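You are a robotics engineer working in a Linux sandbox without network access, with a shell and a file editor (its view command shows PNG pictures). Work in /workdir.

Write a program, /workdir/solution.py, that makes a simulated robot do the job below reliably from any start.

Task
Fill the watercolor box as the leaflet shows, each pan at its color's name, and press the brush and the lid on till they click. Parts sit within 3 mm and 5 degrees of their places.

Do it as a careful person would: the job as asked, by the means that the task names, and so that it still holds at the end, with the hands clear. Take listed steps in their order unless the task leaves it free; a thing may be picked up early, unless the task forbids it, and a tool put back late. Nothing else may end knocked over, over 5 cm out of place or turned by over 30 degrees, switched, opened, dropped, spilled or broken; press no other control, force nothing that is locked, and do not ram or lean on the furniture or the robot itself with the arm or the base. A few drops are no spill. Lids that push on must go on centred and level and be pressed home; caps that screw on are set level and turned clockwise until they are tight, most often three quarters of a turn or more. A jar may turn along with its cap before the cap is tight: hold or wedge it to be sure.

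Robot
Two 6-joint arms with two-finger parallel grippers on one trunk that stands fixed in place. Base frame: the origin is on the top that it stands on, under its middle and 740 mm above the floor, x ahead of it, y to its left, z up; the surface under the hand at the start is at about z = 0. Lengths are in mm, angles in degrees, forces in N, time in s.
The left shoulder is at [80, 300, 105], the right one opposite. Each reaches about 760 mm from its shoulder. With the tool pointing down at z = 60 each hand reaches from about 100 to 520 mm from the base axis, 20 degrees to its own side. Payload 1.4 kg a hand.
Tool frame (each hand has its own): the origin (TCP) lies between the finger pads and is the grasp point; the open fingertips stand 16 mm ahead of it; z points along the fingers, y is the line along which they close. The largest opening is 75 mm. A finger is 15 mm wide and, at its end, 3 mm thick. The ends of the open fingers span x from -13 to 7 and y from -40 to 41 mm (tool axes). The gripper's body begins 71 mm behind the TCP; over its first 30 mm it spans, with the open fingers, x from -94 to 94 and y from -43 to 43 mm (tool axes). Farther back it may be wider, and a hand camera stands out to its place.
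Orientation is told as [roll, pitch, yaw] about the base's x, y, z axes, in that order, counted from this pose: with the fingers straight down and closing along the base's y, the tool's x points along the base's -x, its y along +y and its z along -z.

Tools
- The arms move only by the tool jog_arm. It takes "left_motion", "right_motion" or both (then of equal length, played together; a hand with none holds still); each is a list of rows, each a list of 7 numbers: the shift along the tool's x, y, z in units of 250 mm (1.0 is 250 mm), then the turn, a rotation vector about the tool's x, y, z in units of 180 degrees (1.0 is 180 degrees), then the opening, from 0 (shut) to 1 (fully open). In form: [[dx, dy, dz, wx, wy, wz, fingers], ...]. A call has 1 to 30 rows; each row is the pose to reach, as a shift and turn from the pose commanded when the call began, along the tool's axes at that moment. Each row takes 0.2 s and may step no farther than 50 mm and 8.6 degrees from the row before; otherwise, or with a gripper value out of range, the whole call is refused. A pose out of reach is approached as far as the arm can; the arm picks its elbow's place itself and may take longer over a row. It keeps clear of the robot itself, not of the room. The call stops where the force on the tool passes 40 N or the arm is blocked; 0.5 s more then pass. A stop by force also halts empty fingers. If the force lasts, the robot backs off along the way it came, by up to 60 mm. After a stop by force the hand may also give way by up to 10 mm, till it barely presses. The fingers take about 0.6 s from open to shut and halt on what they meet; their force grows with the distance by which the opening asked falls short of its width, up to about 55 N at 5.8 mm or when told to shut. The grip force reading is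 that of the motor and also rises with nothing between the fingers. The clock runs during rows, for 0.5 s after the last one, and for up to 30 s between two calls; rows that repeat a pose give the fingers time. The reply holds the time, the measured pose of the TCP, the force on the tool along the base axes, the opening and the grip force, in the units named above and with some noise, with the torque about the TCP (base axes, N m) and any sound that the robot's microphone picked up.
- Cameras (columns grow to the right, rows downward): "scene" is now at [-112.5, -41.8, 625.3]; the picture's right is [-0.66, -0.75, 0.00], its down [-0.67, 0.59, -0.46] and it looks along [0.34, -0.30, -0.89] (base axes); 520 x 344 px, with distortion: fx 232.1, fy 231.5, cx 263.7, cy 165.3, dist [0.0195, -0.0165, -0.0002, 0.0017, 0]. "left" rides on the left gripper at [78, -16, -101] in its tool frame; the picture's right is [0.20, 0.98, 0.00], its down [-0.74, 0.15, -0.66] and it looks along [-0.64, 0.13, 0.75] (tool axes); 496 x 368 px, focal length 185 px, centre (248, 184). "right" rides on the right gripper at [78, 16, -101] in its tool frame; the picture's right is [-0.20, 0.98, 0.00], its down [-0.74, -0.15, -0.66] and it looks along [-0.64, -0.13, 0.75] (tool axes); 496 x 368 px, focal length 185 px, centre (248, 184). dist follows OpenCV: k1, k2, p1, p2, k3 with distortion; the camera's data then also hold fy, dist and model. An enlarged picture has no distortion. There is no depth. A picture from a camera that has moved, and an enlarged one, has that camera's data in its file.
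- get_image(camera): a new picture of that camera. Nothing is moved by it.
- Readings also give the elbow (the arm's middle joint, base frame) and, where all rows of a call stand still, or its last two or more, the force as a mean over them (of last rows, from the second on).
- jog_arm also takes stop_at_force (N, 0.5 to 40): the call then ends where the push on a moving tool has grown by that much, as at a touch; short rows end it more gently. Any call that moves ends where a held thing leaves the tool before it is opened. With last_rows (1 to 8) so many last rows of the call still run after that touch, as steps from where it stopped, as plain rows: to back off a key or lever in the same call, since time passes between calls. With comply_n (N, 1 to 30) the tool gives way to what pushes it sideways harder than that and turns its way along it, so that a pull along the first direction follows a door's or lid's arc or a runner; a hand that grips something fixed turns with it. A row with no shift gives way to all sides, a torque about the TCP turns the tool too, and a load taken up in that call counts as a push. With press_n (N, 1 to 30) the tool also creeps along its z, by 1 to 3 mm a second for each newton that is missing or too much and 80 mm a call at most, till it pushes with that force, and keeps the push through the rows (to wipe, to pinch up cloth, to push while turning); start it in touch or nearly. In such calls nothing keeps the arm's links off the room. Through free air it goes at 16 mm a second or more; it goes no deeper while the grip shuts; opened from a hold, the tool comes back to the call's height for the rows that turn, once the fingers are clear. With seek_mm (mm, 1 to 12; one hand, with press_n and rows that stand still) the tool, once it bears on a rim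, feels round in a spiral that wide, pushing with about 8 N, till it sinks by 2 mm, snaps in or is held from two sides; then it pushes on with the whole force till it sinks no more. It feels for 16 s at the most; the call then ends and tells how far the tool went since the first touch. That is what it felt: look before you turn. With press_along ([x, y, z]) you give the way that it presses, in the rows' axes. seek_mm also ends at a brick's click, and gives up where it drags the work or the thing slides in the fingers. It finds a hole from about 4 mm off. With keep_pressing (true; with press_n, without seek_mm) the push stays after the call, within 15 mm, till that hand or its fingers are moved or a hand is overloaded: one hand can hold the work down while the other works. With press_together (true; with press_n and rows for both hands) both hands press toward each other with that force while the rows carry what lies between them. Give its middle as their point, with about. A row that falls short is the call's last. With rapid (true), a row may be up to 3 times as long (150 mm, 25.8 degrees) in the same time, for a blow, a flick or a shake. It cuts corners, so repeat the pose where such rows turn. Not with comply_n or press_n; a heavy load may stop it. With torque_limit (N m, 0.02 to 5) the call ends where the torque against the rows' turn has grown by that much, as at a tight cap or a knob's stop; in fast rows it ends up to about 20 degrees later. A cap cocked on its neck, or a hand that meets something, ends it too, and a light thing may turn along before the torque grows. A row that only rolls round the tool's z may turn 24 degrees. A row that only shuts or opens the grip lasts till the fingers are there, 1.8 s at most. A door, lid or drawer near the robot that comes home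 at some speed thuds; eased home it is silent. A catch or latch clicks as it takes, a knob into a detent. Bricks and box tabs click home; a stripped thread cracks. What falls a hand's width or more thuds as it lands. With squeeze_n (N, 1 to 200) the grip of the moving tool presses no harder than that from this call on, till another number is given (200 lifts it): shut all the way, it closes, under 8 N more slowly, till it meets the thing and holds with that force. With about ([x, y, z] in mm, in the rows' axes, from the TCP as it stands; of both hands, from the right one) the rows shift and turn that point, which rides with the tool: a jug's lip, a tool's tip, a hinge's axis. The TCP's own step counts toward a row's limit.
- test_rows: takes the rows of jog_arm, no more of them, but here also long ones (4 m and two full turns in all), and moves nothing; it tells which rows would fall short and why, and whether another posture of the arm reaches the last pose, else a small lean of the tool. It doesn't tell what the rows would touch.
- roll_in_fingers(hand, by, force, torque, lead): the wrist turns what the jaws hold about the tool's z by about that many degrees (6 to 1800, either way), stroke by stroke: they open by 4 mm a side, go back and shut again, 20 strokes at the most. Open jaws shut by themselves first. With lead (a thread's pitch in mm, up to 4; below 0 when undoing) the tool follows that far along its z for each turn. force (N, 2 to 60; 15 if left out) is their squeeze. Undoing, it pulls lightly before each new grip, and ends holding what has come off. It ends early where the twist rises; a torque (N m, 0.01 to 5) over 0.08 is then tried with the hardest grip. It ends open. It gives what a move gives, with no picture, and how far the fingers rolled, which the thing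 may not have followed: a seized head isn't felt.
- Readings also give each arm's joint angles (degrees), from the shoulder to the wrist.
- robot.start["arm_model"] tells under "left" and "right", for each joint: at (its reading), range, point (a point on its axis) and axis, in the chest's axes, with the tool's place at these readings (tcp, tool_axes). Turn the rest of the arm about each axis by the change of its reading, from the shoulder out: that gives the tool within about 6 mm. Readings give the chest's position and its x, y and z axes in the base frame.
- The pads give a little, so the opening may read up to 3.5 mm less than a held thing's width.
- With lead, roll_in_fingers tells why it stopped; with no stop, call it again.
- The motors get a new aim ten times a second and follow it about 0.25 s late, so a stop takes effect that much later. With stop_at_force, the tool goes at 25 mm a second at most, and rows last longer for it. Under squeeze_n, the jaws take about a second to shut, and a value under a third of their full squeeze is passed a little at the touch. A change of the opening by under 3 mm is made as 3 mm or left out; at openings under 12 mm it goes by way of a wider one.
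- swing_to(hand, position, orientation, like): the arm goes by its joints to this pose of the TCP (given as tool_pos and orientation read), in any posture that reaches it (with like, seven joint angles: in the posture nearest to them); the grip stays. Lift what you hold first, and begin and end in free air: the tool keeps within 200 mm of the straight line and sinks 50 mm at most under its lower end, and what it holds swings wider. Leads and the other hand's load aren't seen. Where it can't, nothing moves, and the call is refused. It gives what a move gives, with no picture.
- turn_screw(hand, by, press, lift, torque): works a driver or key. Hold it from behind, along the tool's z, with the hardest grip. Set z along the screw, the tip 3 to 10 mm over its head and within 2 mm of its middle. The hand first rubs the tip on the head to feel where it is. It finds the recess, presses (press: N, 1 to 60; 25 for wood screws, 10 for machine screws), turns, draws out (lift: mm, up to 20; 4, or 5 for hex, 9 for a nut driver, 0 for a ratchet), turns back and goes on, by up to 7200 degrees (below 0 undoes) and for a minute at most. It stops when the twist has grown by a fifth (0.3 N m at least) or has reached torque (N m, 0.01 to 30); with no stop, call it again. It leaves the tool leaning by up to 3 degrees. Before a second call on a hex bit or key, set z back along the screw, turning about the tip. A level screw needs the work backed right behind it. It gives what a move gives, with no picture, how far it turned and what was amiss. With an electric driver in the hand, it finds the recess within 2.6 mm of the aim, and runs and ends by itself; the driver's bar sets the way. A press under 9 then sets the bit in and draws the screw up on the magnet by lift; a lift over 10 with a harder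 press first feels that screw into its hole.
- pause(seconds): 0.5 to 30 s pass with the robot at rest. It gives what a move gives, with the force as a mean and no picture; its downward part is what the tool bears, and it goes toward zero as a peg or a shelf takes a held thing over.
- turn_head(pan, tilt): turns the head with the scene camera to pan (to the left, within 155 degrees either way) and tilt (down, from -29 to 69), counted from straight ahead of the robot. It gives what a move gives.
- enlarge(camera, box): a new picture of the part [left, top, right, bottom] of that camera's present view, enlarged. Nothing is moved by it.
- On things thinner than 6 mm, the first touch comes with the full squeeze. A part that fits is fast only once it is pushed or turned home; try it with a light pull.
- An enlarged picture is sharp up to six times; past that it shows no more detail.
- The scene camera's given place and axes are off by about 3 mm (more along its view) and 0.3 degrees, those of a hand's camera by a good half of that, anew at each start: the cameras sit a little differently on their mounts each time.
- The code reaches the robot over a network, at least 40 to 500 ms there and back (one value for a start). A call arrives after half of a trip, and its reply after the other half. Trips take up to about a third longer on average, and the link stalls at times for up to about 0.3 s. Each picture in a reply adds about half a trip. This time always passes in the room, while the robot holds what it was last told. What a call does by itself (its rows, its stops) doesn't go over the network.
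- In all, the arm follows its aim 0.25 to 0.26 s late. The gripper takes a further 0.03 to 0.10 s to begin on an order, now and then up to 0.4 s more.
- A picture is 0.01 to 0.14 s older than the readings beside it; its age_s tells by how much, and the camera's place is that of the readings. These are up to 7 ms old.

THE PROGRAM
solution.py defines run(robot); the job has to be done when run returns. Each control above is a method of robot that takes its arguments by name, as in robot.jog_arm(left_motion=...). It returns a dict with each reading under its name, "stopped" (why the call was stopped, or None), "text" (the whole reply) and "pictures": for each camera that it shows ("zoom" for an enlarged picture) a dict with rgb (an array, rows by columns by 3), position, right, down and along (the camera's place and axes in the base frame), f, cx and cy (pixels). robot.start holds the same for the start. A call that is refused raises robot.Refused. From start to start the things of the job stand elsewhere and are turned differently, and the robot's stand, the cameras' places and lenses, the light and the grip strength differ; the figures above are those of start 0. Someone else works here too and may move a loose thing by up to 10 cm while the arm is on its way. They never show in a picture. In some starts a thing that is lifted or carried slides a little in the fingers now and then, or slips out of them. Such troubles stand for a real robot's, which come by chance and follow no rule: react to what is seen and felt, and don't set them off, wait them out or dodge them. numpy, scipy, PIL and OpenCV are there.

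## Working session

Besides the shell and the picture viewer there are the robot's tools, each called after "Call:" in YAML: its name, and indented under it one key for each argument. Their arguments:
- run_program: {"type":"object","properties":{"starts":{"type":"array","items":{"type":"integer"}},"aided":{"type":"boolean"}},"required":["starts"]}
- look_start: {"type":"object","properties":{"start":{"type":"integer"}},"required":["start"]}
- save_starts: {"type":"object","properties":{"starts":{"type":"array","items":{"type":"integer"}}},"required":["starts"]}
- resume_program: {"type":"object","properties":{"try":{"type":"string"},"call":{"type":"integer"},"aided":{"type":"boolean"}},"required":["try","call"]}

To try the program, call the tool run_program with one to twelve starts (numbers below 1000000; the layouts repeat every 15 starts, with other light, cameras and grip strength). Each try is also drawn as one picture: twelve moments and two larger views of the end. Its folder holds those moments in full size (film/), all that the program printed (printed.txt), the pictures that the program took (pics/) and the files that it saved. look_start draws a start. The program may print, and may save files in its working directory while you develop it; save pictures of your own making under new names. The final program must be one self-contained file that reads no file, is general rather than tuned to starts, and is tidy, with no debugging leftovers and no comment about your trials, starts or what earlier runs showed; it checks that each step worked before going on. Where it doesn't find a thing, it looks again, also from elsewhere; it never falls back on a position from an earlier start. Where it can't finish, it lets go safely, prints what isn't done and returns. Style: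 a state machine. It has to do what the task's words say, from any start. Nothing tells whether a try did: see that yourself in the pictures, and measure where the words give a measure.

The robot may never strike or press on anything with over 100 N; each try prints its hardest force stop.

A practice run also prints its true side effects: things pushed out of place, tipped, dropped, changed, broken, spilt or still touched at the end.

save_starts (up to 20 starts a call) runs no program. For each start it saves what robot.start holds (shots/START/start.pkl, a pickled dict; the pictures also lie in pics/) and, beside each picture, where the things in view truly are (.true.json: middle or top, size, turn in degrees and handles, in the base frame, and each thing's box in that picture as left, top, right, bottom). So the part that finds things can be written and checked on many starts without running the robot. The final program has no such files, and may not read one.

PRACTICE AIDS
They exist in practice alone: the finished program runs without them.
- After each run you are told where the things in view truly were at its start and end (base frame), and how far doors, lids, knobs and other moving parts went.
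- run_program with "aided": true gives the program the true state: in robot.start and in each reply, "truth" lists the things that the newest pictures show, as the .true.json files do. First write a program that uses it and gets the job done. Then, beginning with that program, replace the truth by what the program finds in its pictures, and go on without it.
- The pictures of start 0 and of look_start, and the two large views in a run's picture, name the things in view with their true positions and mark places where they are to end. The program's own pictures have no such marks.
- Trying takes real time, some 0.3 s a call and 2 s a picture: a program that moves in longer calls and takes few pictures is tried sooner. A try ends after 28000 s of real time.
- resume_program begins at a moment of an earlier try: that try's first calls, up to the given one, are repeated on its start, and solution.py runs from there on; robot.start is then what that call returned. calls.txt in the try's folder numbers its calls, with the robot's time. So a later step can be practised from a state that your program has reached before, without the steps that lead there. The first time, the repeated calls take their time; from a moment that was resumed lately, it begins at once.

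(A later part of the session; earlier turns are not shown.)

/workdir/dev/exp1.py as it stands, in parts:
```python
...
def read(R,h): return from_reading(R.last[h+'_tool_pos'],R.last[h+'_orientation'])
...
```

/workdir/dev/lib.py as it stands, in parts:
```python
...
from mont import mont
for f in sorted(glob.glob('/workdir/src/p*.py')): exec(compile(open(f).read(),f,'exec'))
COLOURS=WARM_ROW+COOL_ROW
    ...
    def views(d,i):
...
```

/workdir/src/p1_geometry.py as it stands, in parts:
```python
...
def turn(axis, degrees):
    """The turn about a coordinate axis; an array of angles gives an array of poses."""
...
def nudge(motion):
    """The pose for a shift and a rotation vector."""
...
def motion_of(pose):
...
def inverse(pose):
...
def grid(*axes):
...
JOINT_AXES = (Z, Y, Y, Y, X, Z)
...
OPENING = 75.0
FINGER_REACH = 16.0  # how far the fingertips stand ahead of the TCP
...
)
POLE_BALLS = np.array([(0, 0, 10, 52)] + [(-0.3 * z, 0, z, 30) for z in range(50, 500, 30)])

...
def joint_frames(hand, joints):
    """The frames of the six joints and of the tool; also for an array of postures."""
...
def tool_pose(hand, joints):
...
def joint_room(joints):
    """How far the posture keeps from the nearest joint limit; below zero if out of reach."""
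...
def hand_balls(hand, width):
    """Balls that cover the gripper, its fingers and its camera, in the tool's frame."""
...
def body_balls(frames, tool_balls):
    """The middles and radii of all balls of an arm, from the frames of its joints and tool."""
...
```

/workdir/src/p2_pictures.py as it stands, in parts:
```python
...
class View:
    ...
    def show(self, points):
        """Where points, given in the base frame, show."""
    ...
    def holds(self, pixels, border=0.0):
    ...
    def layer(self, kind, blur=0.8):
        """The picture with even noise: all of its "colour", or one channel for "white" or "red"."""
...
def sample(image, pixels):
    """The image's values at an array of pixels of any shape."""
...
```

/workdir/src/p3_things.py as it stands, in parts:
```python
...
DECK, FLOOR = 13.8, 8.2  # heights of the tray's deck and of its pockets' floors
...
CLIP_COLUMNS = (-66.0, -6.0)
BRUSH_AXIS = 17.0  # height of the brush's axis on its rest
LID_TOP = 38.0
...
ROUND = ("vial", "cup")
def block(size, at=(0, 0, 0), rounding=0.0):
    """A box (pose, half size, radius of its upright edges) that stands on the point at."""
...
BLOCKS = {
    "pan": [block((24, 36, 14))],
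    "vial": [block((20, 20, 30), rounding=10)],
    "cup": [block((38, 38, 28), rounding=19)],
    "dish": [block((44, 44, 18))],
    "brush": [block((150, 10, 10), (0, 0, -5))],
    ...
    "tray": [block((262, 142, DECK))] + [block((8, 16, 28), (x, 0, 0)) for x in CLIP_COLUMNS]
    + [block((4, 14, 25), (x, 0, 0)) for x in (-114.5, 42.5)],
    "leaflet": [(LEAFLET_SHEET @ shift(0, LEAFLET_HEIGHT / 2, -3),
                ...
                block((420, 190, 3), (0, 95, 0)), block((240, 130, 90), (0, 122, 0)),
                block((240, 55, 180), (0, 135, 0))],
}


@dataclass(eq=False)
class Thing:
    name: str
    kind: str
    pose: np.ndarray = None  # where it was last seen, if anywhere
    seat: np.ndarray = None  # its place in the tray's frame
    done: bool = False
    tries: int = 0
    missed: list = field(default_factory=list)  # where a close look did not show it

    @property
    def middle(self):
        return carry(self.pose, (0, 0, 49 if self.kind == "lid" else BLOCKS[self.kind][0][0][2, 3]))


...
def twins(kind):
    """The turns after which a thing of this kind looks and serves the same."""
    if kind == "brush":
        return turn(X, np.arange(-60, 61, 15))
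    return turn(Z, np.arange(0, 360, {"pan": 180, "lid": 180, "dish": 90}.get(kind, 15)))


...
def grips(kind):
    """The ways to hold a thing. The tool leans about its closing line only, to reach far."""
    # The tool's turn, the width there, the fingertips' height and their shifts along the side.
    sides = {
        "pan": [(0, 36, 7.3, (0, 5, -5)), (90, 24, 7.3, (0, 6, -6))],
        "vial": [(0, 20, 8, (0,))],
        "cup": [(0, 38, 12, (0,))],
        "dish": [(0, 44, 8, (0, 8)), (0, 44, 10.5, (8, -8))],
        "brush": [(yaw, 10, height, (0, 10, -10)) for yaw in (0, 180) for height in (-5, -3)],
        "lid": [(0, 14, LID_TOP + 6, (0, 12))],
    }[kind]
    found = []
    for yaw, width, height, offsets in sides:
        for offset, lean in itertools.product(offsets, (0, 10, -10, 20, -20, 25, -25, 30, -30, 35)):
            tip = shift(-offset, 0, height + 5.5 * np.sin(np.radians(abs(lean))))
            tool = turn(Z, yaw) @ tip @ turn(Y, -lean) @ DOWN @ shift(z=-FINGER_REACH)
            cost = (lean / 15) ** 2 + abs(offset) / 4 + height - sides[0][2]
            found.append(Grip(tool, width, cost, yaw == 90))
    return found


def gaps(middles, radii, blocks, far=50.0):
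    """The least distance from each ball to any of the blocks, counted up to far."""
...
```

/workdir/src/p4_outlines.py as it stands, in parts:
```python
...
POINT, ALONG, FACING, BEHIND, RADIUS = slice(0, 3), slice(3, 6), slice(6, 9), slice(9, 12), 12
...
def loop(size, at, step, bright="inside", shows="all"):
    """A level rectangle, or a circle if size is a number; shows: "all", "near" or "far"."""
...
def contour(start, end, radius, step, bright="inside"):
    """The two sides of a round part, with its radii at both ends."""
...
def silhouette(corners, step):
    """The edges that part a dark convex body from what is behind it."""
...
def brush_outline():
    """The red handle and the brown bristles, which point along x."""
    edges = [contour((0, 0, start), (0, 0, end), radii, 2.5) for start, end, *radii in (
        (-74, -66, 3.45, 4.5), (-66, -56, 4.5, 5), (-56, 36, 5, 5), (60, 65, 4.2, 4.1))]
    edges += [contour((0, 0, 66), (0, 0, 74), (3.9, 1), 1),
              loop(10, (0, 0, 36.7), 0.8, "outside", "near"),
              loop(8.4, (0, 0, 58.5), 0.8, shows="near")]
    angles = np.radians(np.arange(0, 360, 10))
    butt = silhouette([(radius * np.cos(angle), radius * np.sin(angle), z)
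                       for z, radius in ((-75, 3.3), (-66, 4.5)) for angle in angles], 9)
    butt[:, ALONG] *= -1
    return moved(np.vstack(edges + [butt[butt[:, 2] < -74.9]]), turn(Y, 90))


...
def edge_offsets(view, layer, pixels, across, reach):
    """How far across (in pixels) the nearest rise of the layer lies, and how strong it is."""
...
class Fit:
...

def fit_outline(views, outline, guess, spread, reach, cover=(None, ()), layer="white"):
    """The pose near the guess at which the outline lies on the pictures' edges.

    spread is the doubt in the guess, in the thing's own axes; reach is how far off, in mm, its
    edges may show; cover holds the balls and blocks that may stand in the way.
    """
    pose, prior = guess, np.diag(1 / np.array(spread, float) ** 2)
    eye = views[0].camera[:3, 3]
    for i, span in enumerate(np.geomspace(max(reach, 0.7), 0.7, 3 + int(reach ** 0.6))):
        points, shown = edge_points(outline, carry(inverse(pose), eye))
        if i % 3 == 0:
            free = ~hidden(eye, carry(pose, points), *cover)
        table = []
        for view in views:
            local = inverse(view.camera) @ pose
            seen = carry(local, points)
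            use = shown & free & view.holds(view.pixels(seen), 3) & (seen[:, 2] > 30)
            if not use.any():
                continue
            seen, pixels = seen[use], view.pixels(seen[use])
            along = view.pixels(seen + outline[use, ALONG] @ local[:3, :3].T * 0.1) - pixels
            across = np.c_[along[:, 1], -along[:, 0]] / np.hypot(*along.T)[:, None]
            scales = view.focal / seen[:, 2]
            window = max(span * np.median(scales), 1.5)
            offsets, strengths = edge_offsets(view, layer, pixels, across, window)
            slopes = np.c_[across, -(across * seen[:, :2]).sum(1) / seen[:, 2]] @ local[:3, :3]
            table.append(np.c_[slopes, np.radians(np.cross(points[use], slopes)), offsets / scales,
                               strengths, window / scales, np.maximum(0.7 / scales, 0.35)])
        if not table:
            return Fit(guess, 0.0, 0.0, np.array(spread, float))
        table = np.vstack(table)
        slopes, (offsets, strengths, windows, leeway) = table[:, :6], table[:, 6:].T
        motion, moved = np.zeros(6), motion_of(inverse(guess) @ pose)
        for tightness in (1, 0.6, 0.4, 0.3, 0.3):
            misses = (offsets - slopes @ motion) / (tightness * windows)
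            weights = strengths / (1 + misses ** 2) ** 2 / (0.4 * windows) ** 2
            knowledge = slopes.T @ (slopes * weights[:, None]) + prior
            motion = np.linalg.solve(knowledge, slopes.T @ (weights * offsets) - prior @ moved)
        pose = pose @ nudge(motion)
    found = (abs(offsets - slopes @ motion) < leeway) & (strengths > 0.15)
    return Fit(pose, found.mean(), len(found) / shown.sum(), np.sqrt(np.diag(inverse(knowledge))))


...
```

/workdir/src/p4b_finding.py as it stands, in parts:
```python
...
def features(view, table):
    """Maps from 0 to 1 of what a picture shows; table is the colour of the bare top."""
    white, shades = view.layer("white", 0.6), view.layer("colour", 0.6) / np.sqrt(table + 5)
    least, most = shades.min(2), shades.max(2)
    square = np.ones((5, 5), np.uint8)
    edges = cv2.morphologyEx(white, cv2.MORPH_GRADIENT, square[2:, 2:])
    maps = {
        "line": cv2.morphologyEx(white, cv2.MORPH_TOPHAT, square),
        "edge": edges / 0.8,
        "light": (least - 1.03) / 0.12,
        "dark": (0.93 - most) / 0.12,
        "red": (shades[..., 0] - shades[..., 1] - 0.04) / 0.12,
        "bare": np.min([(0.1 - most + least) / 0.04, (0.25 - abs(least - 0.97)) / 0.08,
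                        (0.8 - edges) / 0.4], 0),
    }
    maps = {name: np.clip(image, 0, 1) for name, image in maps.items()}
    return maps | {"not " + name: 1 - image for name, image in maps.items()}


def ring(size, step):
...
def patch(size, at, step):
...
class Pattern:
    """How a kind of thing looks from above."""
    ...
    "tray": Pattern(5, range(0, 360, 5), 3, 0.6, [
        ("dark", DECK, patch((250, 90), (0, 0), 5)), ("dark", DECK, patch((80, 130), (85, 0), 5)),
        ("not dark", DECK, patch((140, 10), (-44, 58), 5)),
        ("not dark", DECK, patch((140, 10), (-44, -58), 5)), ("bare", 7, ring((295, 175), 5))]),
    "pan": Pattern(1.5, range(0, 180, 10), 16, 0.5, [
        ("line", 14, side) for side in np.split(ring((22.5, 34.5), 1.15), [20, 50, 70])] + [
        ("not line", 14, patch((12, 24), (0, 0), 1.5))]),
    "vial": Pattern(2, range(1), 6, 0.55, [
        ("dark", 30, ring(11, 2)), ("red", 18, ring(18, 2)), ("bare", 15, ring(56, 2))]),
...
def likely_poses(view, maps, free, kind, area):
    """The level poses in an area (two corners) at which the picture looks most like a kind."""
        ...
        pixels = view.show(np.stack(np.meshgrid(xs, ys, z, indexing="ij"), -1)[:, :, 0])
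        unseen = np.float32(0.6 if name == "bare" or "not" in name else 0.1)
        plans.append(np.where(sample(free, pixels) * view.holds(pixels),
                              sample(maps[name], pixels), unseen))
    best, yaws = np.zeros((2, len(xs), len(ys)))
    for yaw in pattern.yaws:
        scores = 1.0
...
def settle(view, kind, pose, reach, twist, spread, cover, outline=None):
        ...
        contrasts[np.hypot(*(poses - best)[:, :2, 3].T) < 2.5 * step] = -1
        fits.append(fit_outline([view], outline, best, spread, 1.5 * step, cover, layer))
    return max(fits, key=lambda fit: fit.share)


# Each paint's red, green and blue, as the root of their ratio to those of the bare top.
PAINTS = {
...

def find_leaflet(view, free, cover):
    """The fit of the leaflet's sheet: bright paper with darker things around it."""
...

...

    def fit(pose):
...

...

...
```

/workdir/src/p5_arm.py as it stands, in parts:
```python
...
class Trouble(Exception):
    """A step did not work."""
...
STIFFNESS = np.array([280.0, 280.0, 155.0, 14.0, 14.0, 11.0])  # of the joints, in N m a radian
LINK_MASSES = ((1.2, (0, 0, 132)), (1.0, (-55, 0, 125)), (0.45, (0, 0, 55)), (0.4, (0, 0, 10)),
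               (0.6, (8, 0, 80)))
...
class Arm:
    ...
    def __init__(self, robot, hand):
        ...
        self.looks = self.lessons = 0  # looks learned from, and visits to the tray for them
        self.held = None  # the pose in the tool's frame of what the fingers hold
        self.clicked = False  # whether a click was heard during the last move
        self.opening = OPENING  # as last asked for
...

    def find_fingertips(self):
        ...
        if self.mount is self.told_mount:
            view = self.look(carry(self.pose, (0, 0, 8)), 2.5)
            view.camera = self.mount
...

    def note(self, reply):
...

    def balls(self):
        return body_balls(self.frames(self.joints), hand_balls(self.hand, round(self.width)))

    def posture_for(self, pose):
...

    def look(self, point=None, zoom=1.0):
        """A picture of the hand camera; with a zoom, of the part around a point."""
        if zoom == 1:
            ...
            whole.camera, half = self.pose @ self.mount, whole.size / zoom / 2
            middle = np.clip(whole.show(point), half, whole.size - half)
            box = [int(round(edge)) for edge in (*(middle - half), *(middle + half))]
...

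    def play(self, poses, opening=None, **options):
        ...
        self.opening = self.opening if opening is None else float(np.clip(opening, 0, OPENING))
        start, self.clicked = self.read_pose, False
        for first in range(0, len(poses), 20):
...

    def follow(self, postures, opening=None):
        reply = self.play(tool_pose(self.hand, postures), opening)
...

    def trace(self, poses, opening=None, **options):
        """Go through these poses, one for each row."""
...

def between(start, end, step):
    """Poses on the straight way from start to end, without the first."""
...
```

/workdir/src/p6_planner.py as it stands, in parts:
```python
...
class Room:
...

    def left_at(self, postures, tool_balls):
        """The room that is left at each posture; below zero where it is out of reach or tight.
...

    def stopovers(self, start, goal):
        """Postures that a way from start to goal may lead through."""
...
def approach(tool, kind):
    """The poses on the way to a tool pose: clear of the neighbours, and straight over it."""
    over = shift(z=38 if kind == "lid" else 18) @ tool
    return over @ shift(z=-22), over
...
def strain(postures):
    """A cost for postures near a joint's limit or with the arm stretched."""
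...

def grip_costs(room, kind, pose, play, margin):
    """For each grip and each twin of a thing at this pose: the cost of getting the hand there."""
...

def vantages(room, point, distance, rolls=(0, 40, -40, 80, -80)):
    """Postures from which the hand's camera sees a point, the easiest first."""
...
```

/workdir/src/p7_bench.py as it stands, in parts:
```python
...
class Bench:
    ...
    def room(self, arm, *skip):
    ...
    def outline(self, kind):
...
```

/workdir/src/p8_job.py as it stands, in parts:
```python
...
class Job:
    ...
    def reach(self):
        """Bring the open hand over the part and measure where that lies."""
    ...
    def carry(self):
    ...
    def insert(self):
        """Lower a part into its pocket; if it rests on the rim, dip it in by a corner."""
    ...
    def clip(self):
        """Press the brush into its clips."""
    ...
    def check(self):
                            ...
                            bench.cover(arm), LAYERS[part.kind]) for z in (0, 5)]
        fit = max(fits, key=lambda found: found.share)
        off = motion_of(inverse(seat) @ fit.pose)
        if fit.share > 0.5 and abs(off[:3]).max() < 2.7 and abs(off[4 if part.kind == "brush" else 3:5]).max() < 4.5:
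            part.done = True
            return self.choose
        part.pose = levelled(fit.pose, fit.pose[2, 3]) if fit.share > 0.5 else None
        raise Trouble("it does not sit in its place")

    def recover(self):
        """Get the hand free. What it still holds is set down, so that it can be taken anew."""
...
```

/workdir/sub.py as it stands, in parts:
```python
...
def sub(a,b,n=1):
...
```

View /workdir/pics/a.png

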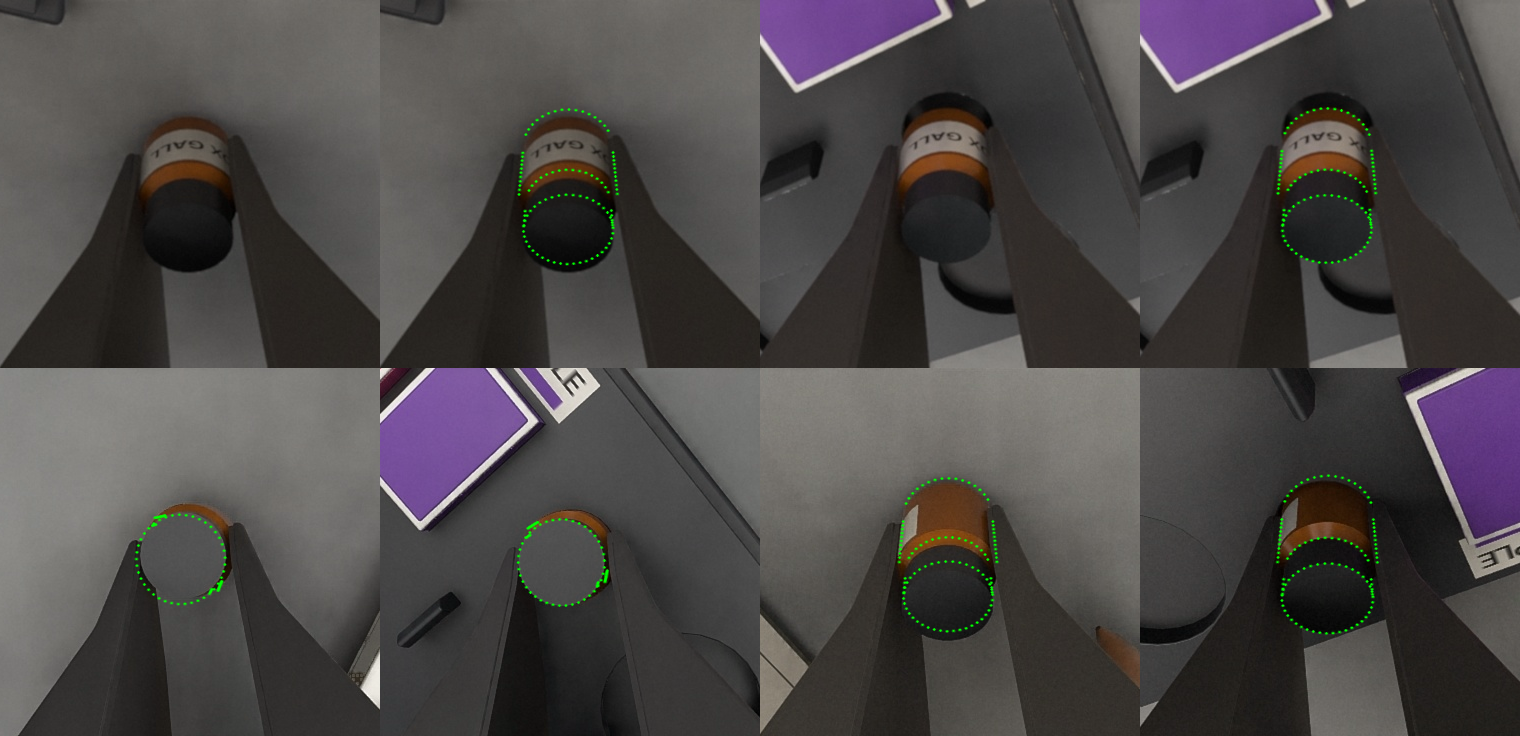

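```bash
cd /workdir; for r in 017_start2 017_start4 017_start6 018_start4 018_start7; do echo $r; grep "roll" runs/$r/printed.txt | cut -c1-140 | head -9; done
```

```text
017_start2
r650 roll 35 open 70 lean 50 N 10 way 75 F [-10.  -4.  15.] -0 F-1/14 -0 F3/12 end -0 0
r628 roll 90 open 40 lean 50 N 10 way 75 F [-7.  1. 15.] 14 F8/10 15 F10/8 end 15 2
r648 roll 45 open 60 lean 55 N 10 way 75 F [-9. -1. 19.] -0 F5/13 -0 F5/12 end 3 1
r650 roll 35 open 70 lean 50 N 5 way 75 F [8. 4. 8.] -0 F5/8 -0 F9/5 end -0 0
r650 roll 90 open 0 lean 50 N 5 way 75 F [-4. -0.  4.] -0 F4/5 -0 F2/-3 end -0 0
r627 roll 90 open 40 lean 50 N 5 way 75 F [-0.  1.  6.] -0 F2/5 -0 F7/8 end -0 0
r650 roll 45 open 60 lean 55 N 5 way 75 F [-0.  1.  9.] 1 F5/4 3 F5/4 end 3 1
017_start4
r695 roll 90 open 0 lean 50 N 10 way 75 F [10.  4. 14.] 2 F8/13 4 F5/8 end 4 0
r673 roll 90 open 40 lean 50 N 10 way 75 F [-4. -2. 13.] 6 F7/13 10 F7/10 end 10 1
r691 roll 45 open 60 lean 55 N 10 way 75 F [-4. -3. 16.] 0 F6/12 0 F6/10 end 1 0
r692 roll 90 open 0 lean 50 N 5 way 75 F [-0.  3.  8.] 1 F2/5 2 F0/-0 end 2 1
r673 roll 90 open 40 lean 50 N 5 way 75 F [1. 1. 5.] 0 F6/5 0 F8/4 end 0 0
r693 roll 45 open 60 lean 55 N 5 way 75 F [ 1. -1.  6.] -0 F5/5 -0 F7/5 end -0 0
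017_start6
r633 roll 35 open 70 lean 50 N 10 way 75 F [-4.  0. 13.] 0 F3/12 0 F6/11 end -0 0
r634 roll 0 open 0 lean 45 N 10 way 75 F [-12.  -4.  14.] 8 F4/13 27 F4/10 end 27 2
r626 roll 90 open 0 lean 50 N 10 way 75 F [-3. -0. 15.] 1 F6/12 1 F4/4 end 1 0
r604 roll 90 open 40 lean 50 N 10 way 75 F [-1.  1. 13.] 7 F3/12 7 F10/12 end 7 1
r624 roll 45 open 60 lean 55 N 10 way -80 F [ 4. -1. 17.] -0 F9/15 -0 F9/13 end -0 0
r624 roll 90 open 0 lean 35 N 10 way -80 F [ 9.  1. 17.] 9 F8/15 32 F9/14 end 33 -4
r621 roll 35 open 70 lean 50 N 5 way 75 F [-2.  1.  6.] 0 F1/8 0 F4/4 end 0 0
r621 roll 0 open 0 lean 45 N 5 way 75 F [-3. -1.  5.] 0 F-2/5 0 F-1/-0 end 0 0
r621 roll 90 open 0 lean 50 N 5 way 75 F [ 1. -0.  5.] 0 F3/4 0 F1/-1 end 0 0
018_start4
ins 14 sg 1 elbow 69 r677 roll 90 open 32 lean 50 N 8 way 0 F [ 3.  1. 11.] 11 F12/6 31 F12/6 end 31 -5
ins 14 sg 1 elbow 75 r667 roll 70 open 32 lean 55 N 8 way 0 F [ 1.  1. 11.] 9 F6/8 18 F11/6 end 18 -2
ins 22 sg 1 elbow 56 r675 roll 60 open 38 lean 48 N 8 way 0 F [ 0.  0. 12.] 0 F4/12 0 F8/7 end 0 0
ins 14 sg 1 elbow 75 r665 roll 90 open 32 lean 50 N 5 way 0 F [-1.  0.  8.] 1 F8/5 1 F7/3 end 1 0
ins 14 sg 1 elbow 77 r661 roll 70 open 32 lean 55 N 5 way 0 F [-0. -0.  8.] 13 F4/5 31 F5/6 end 31 -4
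ins 22 sg 1 elbow 61 r667 roll 60 open 38 lean 48 N 5 way 0 F [6. 1. 8.] 0 F7/6 0 F9/3 end 0 0
ins 14 sg 1 elbow 78 r657 roll 90 open 32 lean 50 N 11 way 0 F [ 6.  2. 14.] 9 F15/13 29 F14/14 end 28 -4
ins 14 sg 1 elbow 80 r654 roll 70 open 32 lean 55 N 11 way 0 F [-10.  -2.  18.] 6 F-5/17 6 F5/11 end 6 0
ins 22 sg 1 elbow 65 r658 roll 60 open 38 lean 48 N 11 way 0 F [ 3.  3. 20.] 1 F13/18 1 F19/12 end 1 0
018_start7
ins 14 sg 1 elbow 58 r684 roll 90 open 32 lean 50 N 8 way 0 F [-7. -3. 12.] 5 F3/10 5 F12/5 end 5 -1
ins 14 sg 1 elbow 51 r679 roll 65 open 36 lean 50 N 8 way 0 F [-2. -2. 13.] 0 F7/7 0 F8/6 end 0 0
ins 14 sg 1 elbow 62 r679 roll 70 open 32 lean 55 N 8 way 0 F [ 5.  2. 14.] 0 F19/7 0 F21/6 end 0 0
ins 14 sg 1 elbow 61 r679 roll 90 open 32 lean 50 N 5 way 0 F [3. 1. 5.] 0 F9/2 0 F10/3 end 0 0
ins 14 sg 1 elbow 51 r679 roll 65 open 36 lean 50 N 5 way 0 F [7. 4. 7.] 1 F20/4 1 F18/4 end 1 0
ins 14 sg 1 elbow 63 r678 roll 70 open 32 lean 55 N 5 way 0 F [-2. -0.  7.] 4 F-1/3 4 F3/3 end 4 -1
ins 10 sg 1 elbow 51 r669 roll 60 open 38 lean 48 N 5 way 0 F [-6. -2.  7.] 0 F-3/2 0 F1/4 end 0 0
ins 14 sg 1 elbow 63 r674 roll 90 open 32 lean 50 N 11 way 0 F [-8. -2. 19.] 7 F4/14 10 F13/10 end 10 1
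ins 18 sg 1 elbow 48 r683 roll 65 open 36 lean 50 N 11 way 0 F [-2. -0. 18.] -0 F10/15 -0 F13/10 end -0 0
```

```bash
cd /workdir; cp -r src src_019; cat > dev/e1.py <<'E'
import sys; sys.path.insert(0,'/workdir')
from sub import sub
# geometry
sub('''POLE_BALLS = np.array(''','''POLE_BALLS = np.array(''')
# things
sub('''BRUSH_AXIS = 17.0  # height of the brush's axis on its rest''','''END_STOPS = (-114.5, 42.5)
BRUSH_AXIS, BRUSH_RADIUS = 17.0, 5.0  # the height of the brush's axis on its rest, and its radius''')
sub('''for x in (-114.5, 42.5)],''','''for x in END_STOPS],''')
sub('''                block((240, 55, 180), (0, 135, 0))],
}
''','''                block((240, 55, 180), (0, 135, 0))],
}
# What the robot keeps its hands out of: the feet of its arms and of its head's pole.
ROBOT_FEET = [block((78, 218, 55), (57, y, 0)) for y in (300, -300)] + [
    block((74, 74, 100), (4, 0, 0), 37)]
''')
sub('''    done: bool = False
    tries: int = 0
    missed: list = field(default_factory=list)  # where a close look did not show it
''','''    lost: bool = True  # it has to be searched for
    done: bool = False
    tries: int = 0  # troubles with it so far
    moves: int = 0  # how often it was set down on the table or dragged
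    missed: list = field(default_factory=list)  # where a close look did not show it
    barred: list = field(default_factory=list)  # the hands and tool poses that did not get it
''')
sub('''        return carry(self.pose, (0, 0, 49 if self.kind == "lid" else BLOCKS[self.kind][0][0][2, 3]))
''','''        return carry(self.pose, sights(self.kind)).mean(0)


def sights(kind):
    """The points of a thing between which a close look has to be aimed."""
    if kind == "brush":
        return grid((-75, 75), (0,), (0,))
    return BLOCKS[kind][kind == "lid"][0][None, :3, 3]
''')
sub('''    return turn(Z, np.arange(0, 360, {"pan": 180, "lid": 180, "dish": 90}.get(kind, 15)))''',
'''    step = 15 if kind in ROUND else {"dish": 90, "tray": 360}.get(kind, 180)
    return turn(Z, np.arange(0, 360, step))''')
sub('''        "vial": [(0, 20, 8, (0,))],
        "cup": [(0, 38, 12, (0,))],''','''        "vial": [(0, 20, 8, (0,)), (0, 20, 12, (0,))],
        "cup": [(0, 38, 12, (0,)), (0, 38, 17, (0,))],''')
sub('''        "lid": [(0, 14, LID_TOP + 6, (0, 12))],
''','''        "lid": [(0, 14, LID_TOP + 6, (0, 12))],
        "tray": [(0, 14, 17, (-END_STOPS[1],)), (180, 14, 17, (END_STOPS[1],))],
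''')
sub('''abs(offset) / 4 + height''','''(abs(offset) - abs(sides[0][3][0])) / 4 + height''')
# outlines
sub('''    edges = [contour((0, 0, start), (0, 0, end), radii, 2.5) for start, end, *radii in (
        (-74, -66, 3.45, 4.5), (-66, -56, 4.5, 5), (-56, 36, 5, 5), (60, 65, 4.2, 4.1))]
    edges += [contour((0, 0, 66), (0, 0, 74), (3.9, 1), 1),
              loop(10, (0, 0, 36.7), 0.8, "outside", "near"),
              loop(8.4, (0, 0, 58.5), 0.8, shows="near")]
    angles = np.radians(np.arange(0, 360, 10))
    butt = silhouette([(radius * np.cos(angle), radius * np.sin(angle), z)
                       for z, radius in ((-75, 3.3), (-66, 4.5)) for angle in angles], 9)
''','''    edges = [contour((0, 0, start), (0, 0, end), radii, 3.5) for start, end, *radii in (
        (-74, -66, 3.25, 4.15), (-66, -56, 4.15, 4.6), (-56, 36, 4.6, 4.55), (58, 65, 3.8, 3.6))]
    edges += [contour((0, 0, 66), (0, 0, 73), (3.25, 1.7), 1.2),
              loop(9.4, (0, 0, 36.4), 0.6, "outside", "near"),
              loop(7.8, (0, 0, 57.1), 0.6, shows="near")]
    angles = np.radians(np.arange(0, 360, 8))
    butt = silhouette([(radius * np.cos(angle), radius * np.sin(angle), z)
                       for z, radius in ((-75, 3.2), (-66, 4.2)) for angle in angles], 9)
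''')
sub('''    pose, prior = guess, np.diag(1 / np.array(spread, float) ** 2)
    eye = views[0].camera[:3, 3]
''','''    # Besides the pose, it is unknown how much thicker than it is a blurred red thing shows.
    pose, prior = guess, np.diag(np.r_[spread, 0.25 if layer == "red" else 0.01] ** -2)
    eye = view.camera[:3, 3]
''')
sub('''def fit_outline(views, outline''','''def fit_outline(view, outline''')
sub("lies on the pictures' edges.","lies on the picture's edges.")
s=open('/workdir/src/p4_outlines.py').read()
a=s.index('        table = []\n'); b=s.index('        for tightness in')
s=s[:a]+'''        local = inverse(view.camera) @ pose
        seen = carry(local, points)
        use = shown & free & view.holds(view.pixels(seen), 3) & (seen[:, 2] > 30)
        if not use.any():
            return Fit(guess, 0.0, 0.0, np.array(spread, float))
        seen, pixels = seen[use], view.pixels(seen[use])
        along = view.pixels(seen + outline[use, ALONG] @ local[:3, :3].T * 0.1) - pixels
        across = np.c_[along[:, 1], -along[:, 0]] / np.hypot(*along.T)[:, None]
        scales = view.focal / seen[:, 2]
        window = max(span * np.median(scales), 1.5)
        offsets, strengths = edge_offsets(view, layer, pixels, across, window)
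        offsets, windows = offsets / scales, window / scales
        slopes = np.c_[across, -(across * seen[:, :2]).sum(1) / seen[:, 2]] @ local[:3, :3]
        slopes = np.c_[slopes, np.radians(np.cross(points[use], slopes)), np.ones(len(slopes))]
        motion, so_far = np.zeros(7), np.r_[motion_of(inverse(guess) @ pose), 0]
'''+s[b:]
s=s.replace('prior @ moved)\n        pose = pose @ nudge(motion)','prior @ so_far)\n        pose = pose @ nudge(motion[:6])')
s=s.replace('''< leeway) & (strengths > 0.15)
    return Fit(pose, found.mean(), len(found) / shown.sum(), np.sqrt(np.diag(inverse(knowledge))))''','''< np.maximum(0.7 / scales, 0.35)) & (strengths > 0.15)
    spread = np.sqrt(np.diag(inverse(knowledge)))[:6]
    return Fit(pose, found.mean(), len(found) / shown.sum(), spread)''')
open('/workdir/src/p4_outlines.py','w').write(s)
import glob
for f in glob.glob('/workdir/src/p*.py')+['/workdir/dev/lib.py']:
    s=open(f).read(); open(f,'w').write(s.replace('fit_outline([view],','fit_outline(view,'))
# finding
sub('''        "bare": np.min(''','''        "vivid": (most - least - 0.15) / 0.1,
        "bare": np.min(''')
sub('''    maps = {name: np.clip(image, 0, 1) for name, image in maps.items()}
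    return maps | {"not " + name: 1 - image for name, image in maps.items()}''','''    return {name: np.clip(image, 0, 1, out=image) for name, image in maps.items()}''')
sub('''        ("dark", DECK, patch((250, 90), (0, 0), 5)), ("dark", DECK, patch((80, 130), (85, 0), 5)),
''','''        ("dark", DECK, patch((250, 20), (0, 0), 5)),
        ("dark", DECK, np.vstack([patch((90, 10), (80, y), 5) for y in (58, -58)])),
''')
sub('''    "vial": Pattern(2,''','''    "paint": Pattern(2.5, range(0, 180, 12), 12, 0.45, [
        ("vivid", 14, patch((17.5, 30), (0, 0), 2.5)), ("not vivid", 14, ring((30, 42), 2.5))]),
    "vial": Pattern(2,''')
sub('''"pan": Pattern(1.5, range(0, 180, 10), 16, 0.5, [''','''"pan": Pattern(1.5, range(0, 180, 10), 16, 0.48, [''')
sub('''        unseen = np.float32(0.6 if name == "bare" or "not" in name else 0.1)
        plans.append(np.where(sample(free, pixels) * view.holds(pixels),
                              sample(maps[name], pixels), unseen))''','''        values, negated = sample(maps[name.split()[-1]], pixels), name.startswith("not")
        unseen = np.float32(0.6 if negated or name == "bare" else 0.1)
        plans.append(np.where(sample(free, pixels) * view.holds(pixels),
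                              1 - values if negated else values, unseen))''')
sub('''    best, yaws = np.zeros((2, len(xs), len(ys)))''','''    best, yaws = np.zeros((2, len(xs), len(ys)), np.float32)''')
sub('''    return max(fits, key=lambda fit: fit.share)


# Each paint's''','''    fit = max(fits, key=lambda found: found.share)
    if kind == "brush":  # the wrong way round, it has no brown bristles beyond a bare ferrule
        points = carry(fit.pose, grid((47, 63), (0,), (3,)))
        ferrule, bristles = sample(view.layer("red"), view.show(points))
        fit.share *= 1.0 if bristles > ferrule + 0.5 else 0.7
    return fit


# Each paint's''')
s=open('/workdir/src/p4b_finding.py').read()
a=s.index("# Each paint's"); b=s.index('def find_leaflet')
s=s[:a]+'''# The red, green and blue light that each paint gives back, counted in that of the bare top.
PAINTS = {
    "yellow": (3.41, 2.47, 0.09), "orange": (3.25, 0.87, 0.11), "red": (2.53, 0.07, 0.10),
    "pink": (3.15, 0.38, 1.14), "purple": (0.72, 0.20, 1.53), "blue": (0.11, 0.44, 2.13),
    "teal": (0.07, 1.52, 1.50), "green": (0.16, 1.41, 0.26), "brown": (0.73, 0.32, 0.17),
    "black": (0.11, 0.10, 0.11),
}


def paint_of(view, pose, table):
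    """The name of the paint in the pan at this pose, or None if it is like none of them."""
    pixels = view.show(carry(pose, grid(np.linspace(-7, 7, 5), np.linspace(-12, 12, 7), (14,))))
    gains, glares = grid(np.linspace(0.75, 1.27, 5), (0, 0.04, 0.1, 0.17, 0.25, 0.35)).T[..., None]
    lights = np.array(list(PAINTS.values()))[:, None] * gains + glares
    misses = np.minimum(table * lights ** (1 / 2.2), 254) - np.median(sample(view.rgb, pixels), 0)
    misses = np.linalg.norm(misses, axis=-1).min(1) / table.mean()
    return list(PAINTS)[misses.argmin()] if misses.min() < 0.25 else None


'''+s[b:]
open('/workdir/src/p4b_finding.py','w').write(s)
# arm
sub('''        self.held = None  # the pose in the tool's frame of what the fingers hold
''','''        self.load = None  # the part that the fingers hold
        self.held = None  # its pose in the tool's frame
''')
sub('''    def balls(self):
        return body_balls(self.frames(self.joints), hand_balls(self.hand, round(self.width)))''','''    def balls(self, joints=None):
        frames = self.frames(self.joints if joints is None else joints)
        return body_balls(frames, hand_balls(self.hand, round(self.width)))''')
sub('''    def look(self, point=None, zoom=1.0):
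        """A picture of the hand camera; with a zoom, of the part around a point."""''','''    def look(self, points=None, zoom=1.0):
        """A picture of the hand camera; with a zoom, of the part around these points."""''')
sub('''np.clip(whole.show(point), half''','''np.clip(whole.show(points).mean(0), half''')
sub('''self.look(carry(self.pose, (0, 0, 8)), 2.5)''','''self.look(carry(self.pose, [(0, 0, 8)]), 2.5)''')
s=open('/workdir/src/p5_arm.py').read()
a=s.index('        start, self.clicked = self.read_pose, False'); b=s.index('    def follow')
s=s[:a]+'        return play({self: poses}, **options)\n\n'+s[b:]
a=s.index('    def trace'); b=s.index('def between')
s=s[:a]+'''    def postures_for(self, poses):
        postures = self.posture_for(np.array(poses))
        if joint_room(postures).min() < -1:
            raise Trouble(f"the {self.hand} arm does not reach there")
        return postures

    def trace(self, poses, opening=None):
        """Go through these poses, one for each row."""
        return self.play(tool_pose(self.hand, self.postures_for(poses)), opening)

    def slide(self, *poses, step=12.0, opening=None):
        """Go through poses nearby, on straight lines."""
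        rows = []
        for start, end in zip((self.pose, *poses), poses):
            rows += between(start, end, step)
        return self.trace(rows, opening)

    def bearing(self, poses, forces):
        """The poses to ask for, so that the fingertips push with these forces at those given.

        The joints are soft: each has to be sent as much farther as it gives under the force.
        """
        postures = self.postures_for(poses)
        frames = joint_frames(self.hand, postures)
        tips = carry(frames[-1], [(0, 0, FINGER_REACH - 3)])[:, 0]
        torques = [(frame[:, :3, axis] * np.cross(tips - frame[:, :3, 3], forces)).sum(1) / 1000
                   for frame, axis in zip(frames, JOINT_AXES)]
        return tool_pose(self.hand, postures + np.degrees(np.transpose(torques) / STIFFNESS))

    def set_fingers(self, opening, **options):
        return self.play([self.read_pose], opening, **options)


def play(ways, **options):
    """Send one row for each read pose; ways holds the poses for each arm that is to move."""
    starts, lead = {arm: arm.read_pose for arm in ways}, next(iter(ways))
    lead.clicked = False
    for first in range(0, len(ways[lead]), 20):
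        motions = {}
        for arm, poses in ways.items():
            poses = poses[first:first + 20]
            motions[arm.hand + "_motion"] = [
                [*(motion_of(inverse(starts[arm]) @ pose) / ROW_UNITS).tolist(),
                 arm.opening / OPENING] for pose in poses]
            starts[arm] = poses[-1]
        reply = lead.robot.jog_arm(**motions, **options)
        for arm in ways:
            arm.note(reply)
        lead.clicked |= any(line.startswith("heard") and ("snap" in line or "click" in line)
                            for line in reply["text"].splitlines())
        if reply["stopped"]:
            break
    return reply


'''+s[b:]
s=s.replace('LINK_MASSES = (','ROW_UNITS = np.array([250.0] * 3 + [180.0] * 3)\nLINK_MASSES = (')
open('/workdir/src/p5_arm.py','w').write(s)
# planner
s=open('/workdir/src/p6_planner.py').read()
a=s.index('    def left_at'); b=s.index('    def stopovers')
s=s[:a]+'''    def gaps_at(self, postures, tool_balls):
        """The room that each posture leaves to things, and to the robot's own body.

        Both are below zero where it is out of reach. Bulky parts count as larger than they are.
        """
        postures = np.asarray(postures)
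        left = np.full((2,) + postures.shape[:-1], -100.0)
        reached = joint_room(postures) > -4
        if reached.any():
            frames = self.arm.frames(postures[reached])
            middles, radii = body_balls(frames, tool_balls)
            hand = slice(-len(tool_balls), None)
            own = np.linalg.norm(middles[:, hand, None] - middles[:, None, :8], axis=-1)
            own = (own - radii[:8]).min(2) - radii[hand] + 7
            feet = gaps(middles[:, 8:], radii[8:], ROBOT_FEET)
            wrist = np.hypot(*(frames[4] - frames[0])[:, :2, 3].T) - 30
            middles, radii = middles[:, 2:], radii[2:]
            bulky = radii > 9
            things = np.minimum(gaps(middles, radii, self.blocks), middles[..., 2] - radii)
            others = cdist(middles[:, bulky].reshape(-1, 3), self.balls[0]) - self.balls[1]
            others = others.min(1).reshape(len(middles), -1) - radii[bulky] - 10
            left[0, reached] = np.min([(things - 6 * bulky).min(1), others.min(1), wrist], 0)
            left[1, reached] = np.minimum(own.min(1), feet.min(1)) + 5
        return left

    def left_at(self, postures, tool_balls):
        return self.gaps_at(postures, tool_balls).min(0)

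    def cost_of(self, tools, tool_balls, margin):
        """The cost of taking the tool through poses, which lie along the array's first axis."""
        postures = self.arm.posture_for(tools)
        postures[:, joint_room(postures).min(0) <= 2.5] = np.nan
        things, body = self.gaps_at(postures, tool_balls).min(1)
        cost = (strain(postures).max(0) + np.maximum(4 + margin - things, 0) / 2
                + np.maximum(16 - body, 0) / 3)
        return np.where((things > margin) & (body > 0), cost, np.inf)

'''+s[b:]
a=s.index('def grip_costs'); b=s.index('def vantages')
s=s[:a]+'''def grip_costs(room, kind, pose, slack, margin, barred=()):
    """For each grip and each twin of a thing at this pose: the cost of getting the hand there."""
    options = grips(kind)
    tools = pose @ twins(kind) @ np.array([grip.tool for grip in options])[:, None]
    costs = np.zeros(tools.shape[:2])
    for width in {grip.width for grip in options}:
        chosen = [grip.width == width for grip in options]
        costs[chosen] = room.cost_of(np.stack([tools[chosen], *approach(tools[chosen], kind)]),
                                     hand_balls(room.arm.hand, width + slack), margin)
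    for hand, tool in barred:
        if hand == room.arm.hand:
            distances = (((tools - tool) * (2, 2, 2, 0.04)) ** 2).sum((-2, -1))
            costs += 10 * np.exp(-distances)
    return costs


'''+s[b:]
s=s.replace('''38 if kind == "lid" else 18''','''38 if kind in ("lid", "tray") else 18''')
open('/workdir/src/p6_planner.py','w').write(s)
E
cat sub.py; python3 dev/e1.py
```

```text
import glob
def sub(a,b,n=1):
    fs=[f for f in glob.glob('/workdir/src/p*.py') if a in open(f).read()]
    assert len(fs)==1 or (fs and n==0),(fs,a)
    for f in fs:
        s=open(f).read(); assert n==0 or s.count(a)==n,(s.count(a),a); open(f,'w').write(s.replace(a,b))
```

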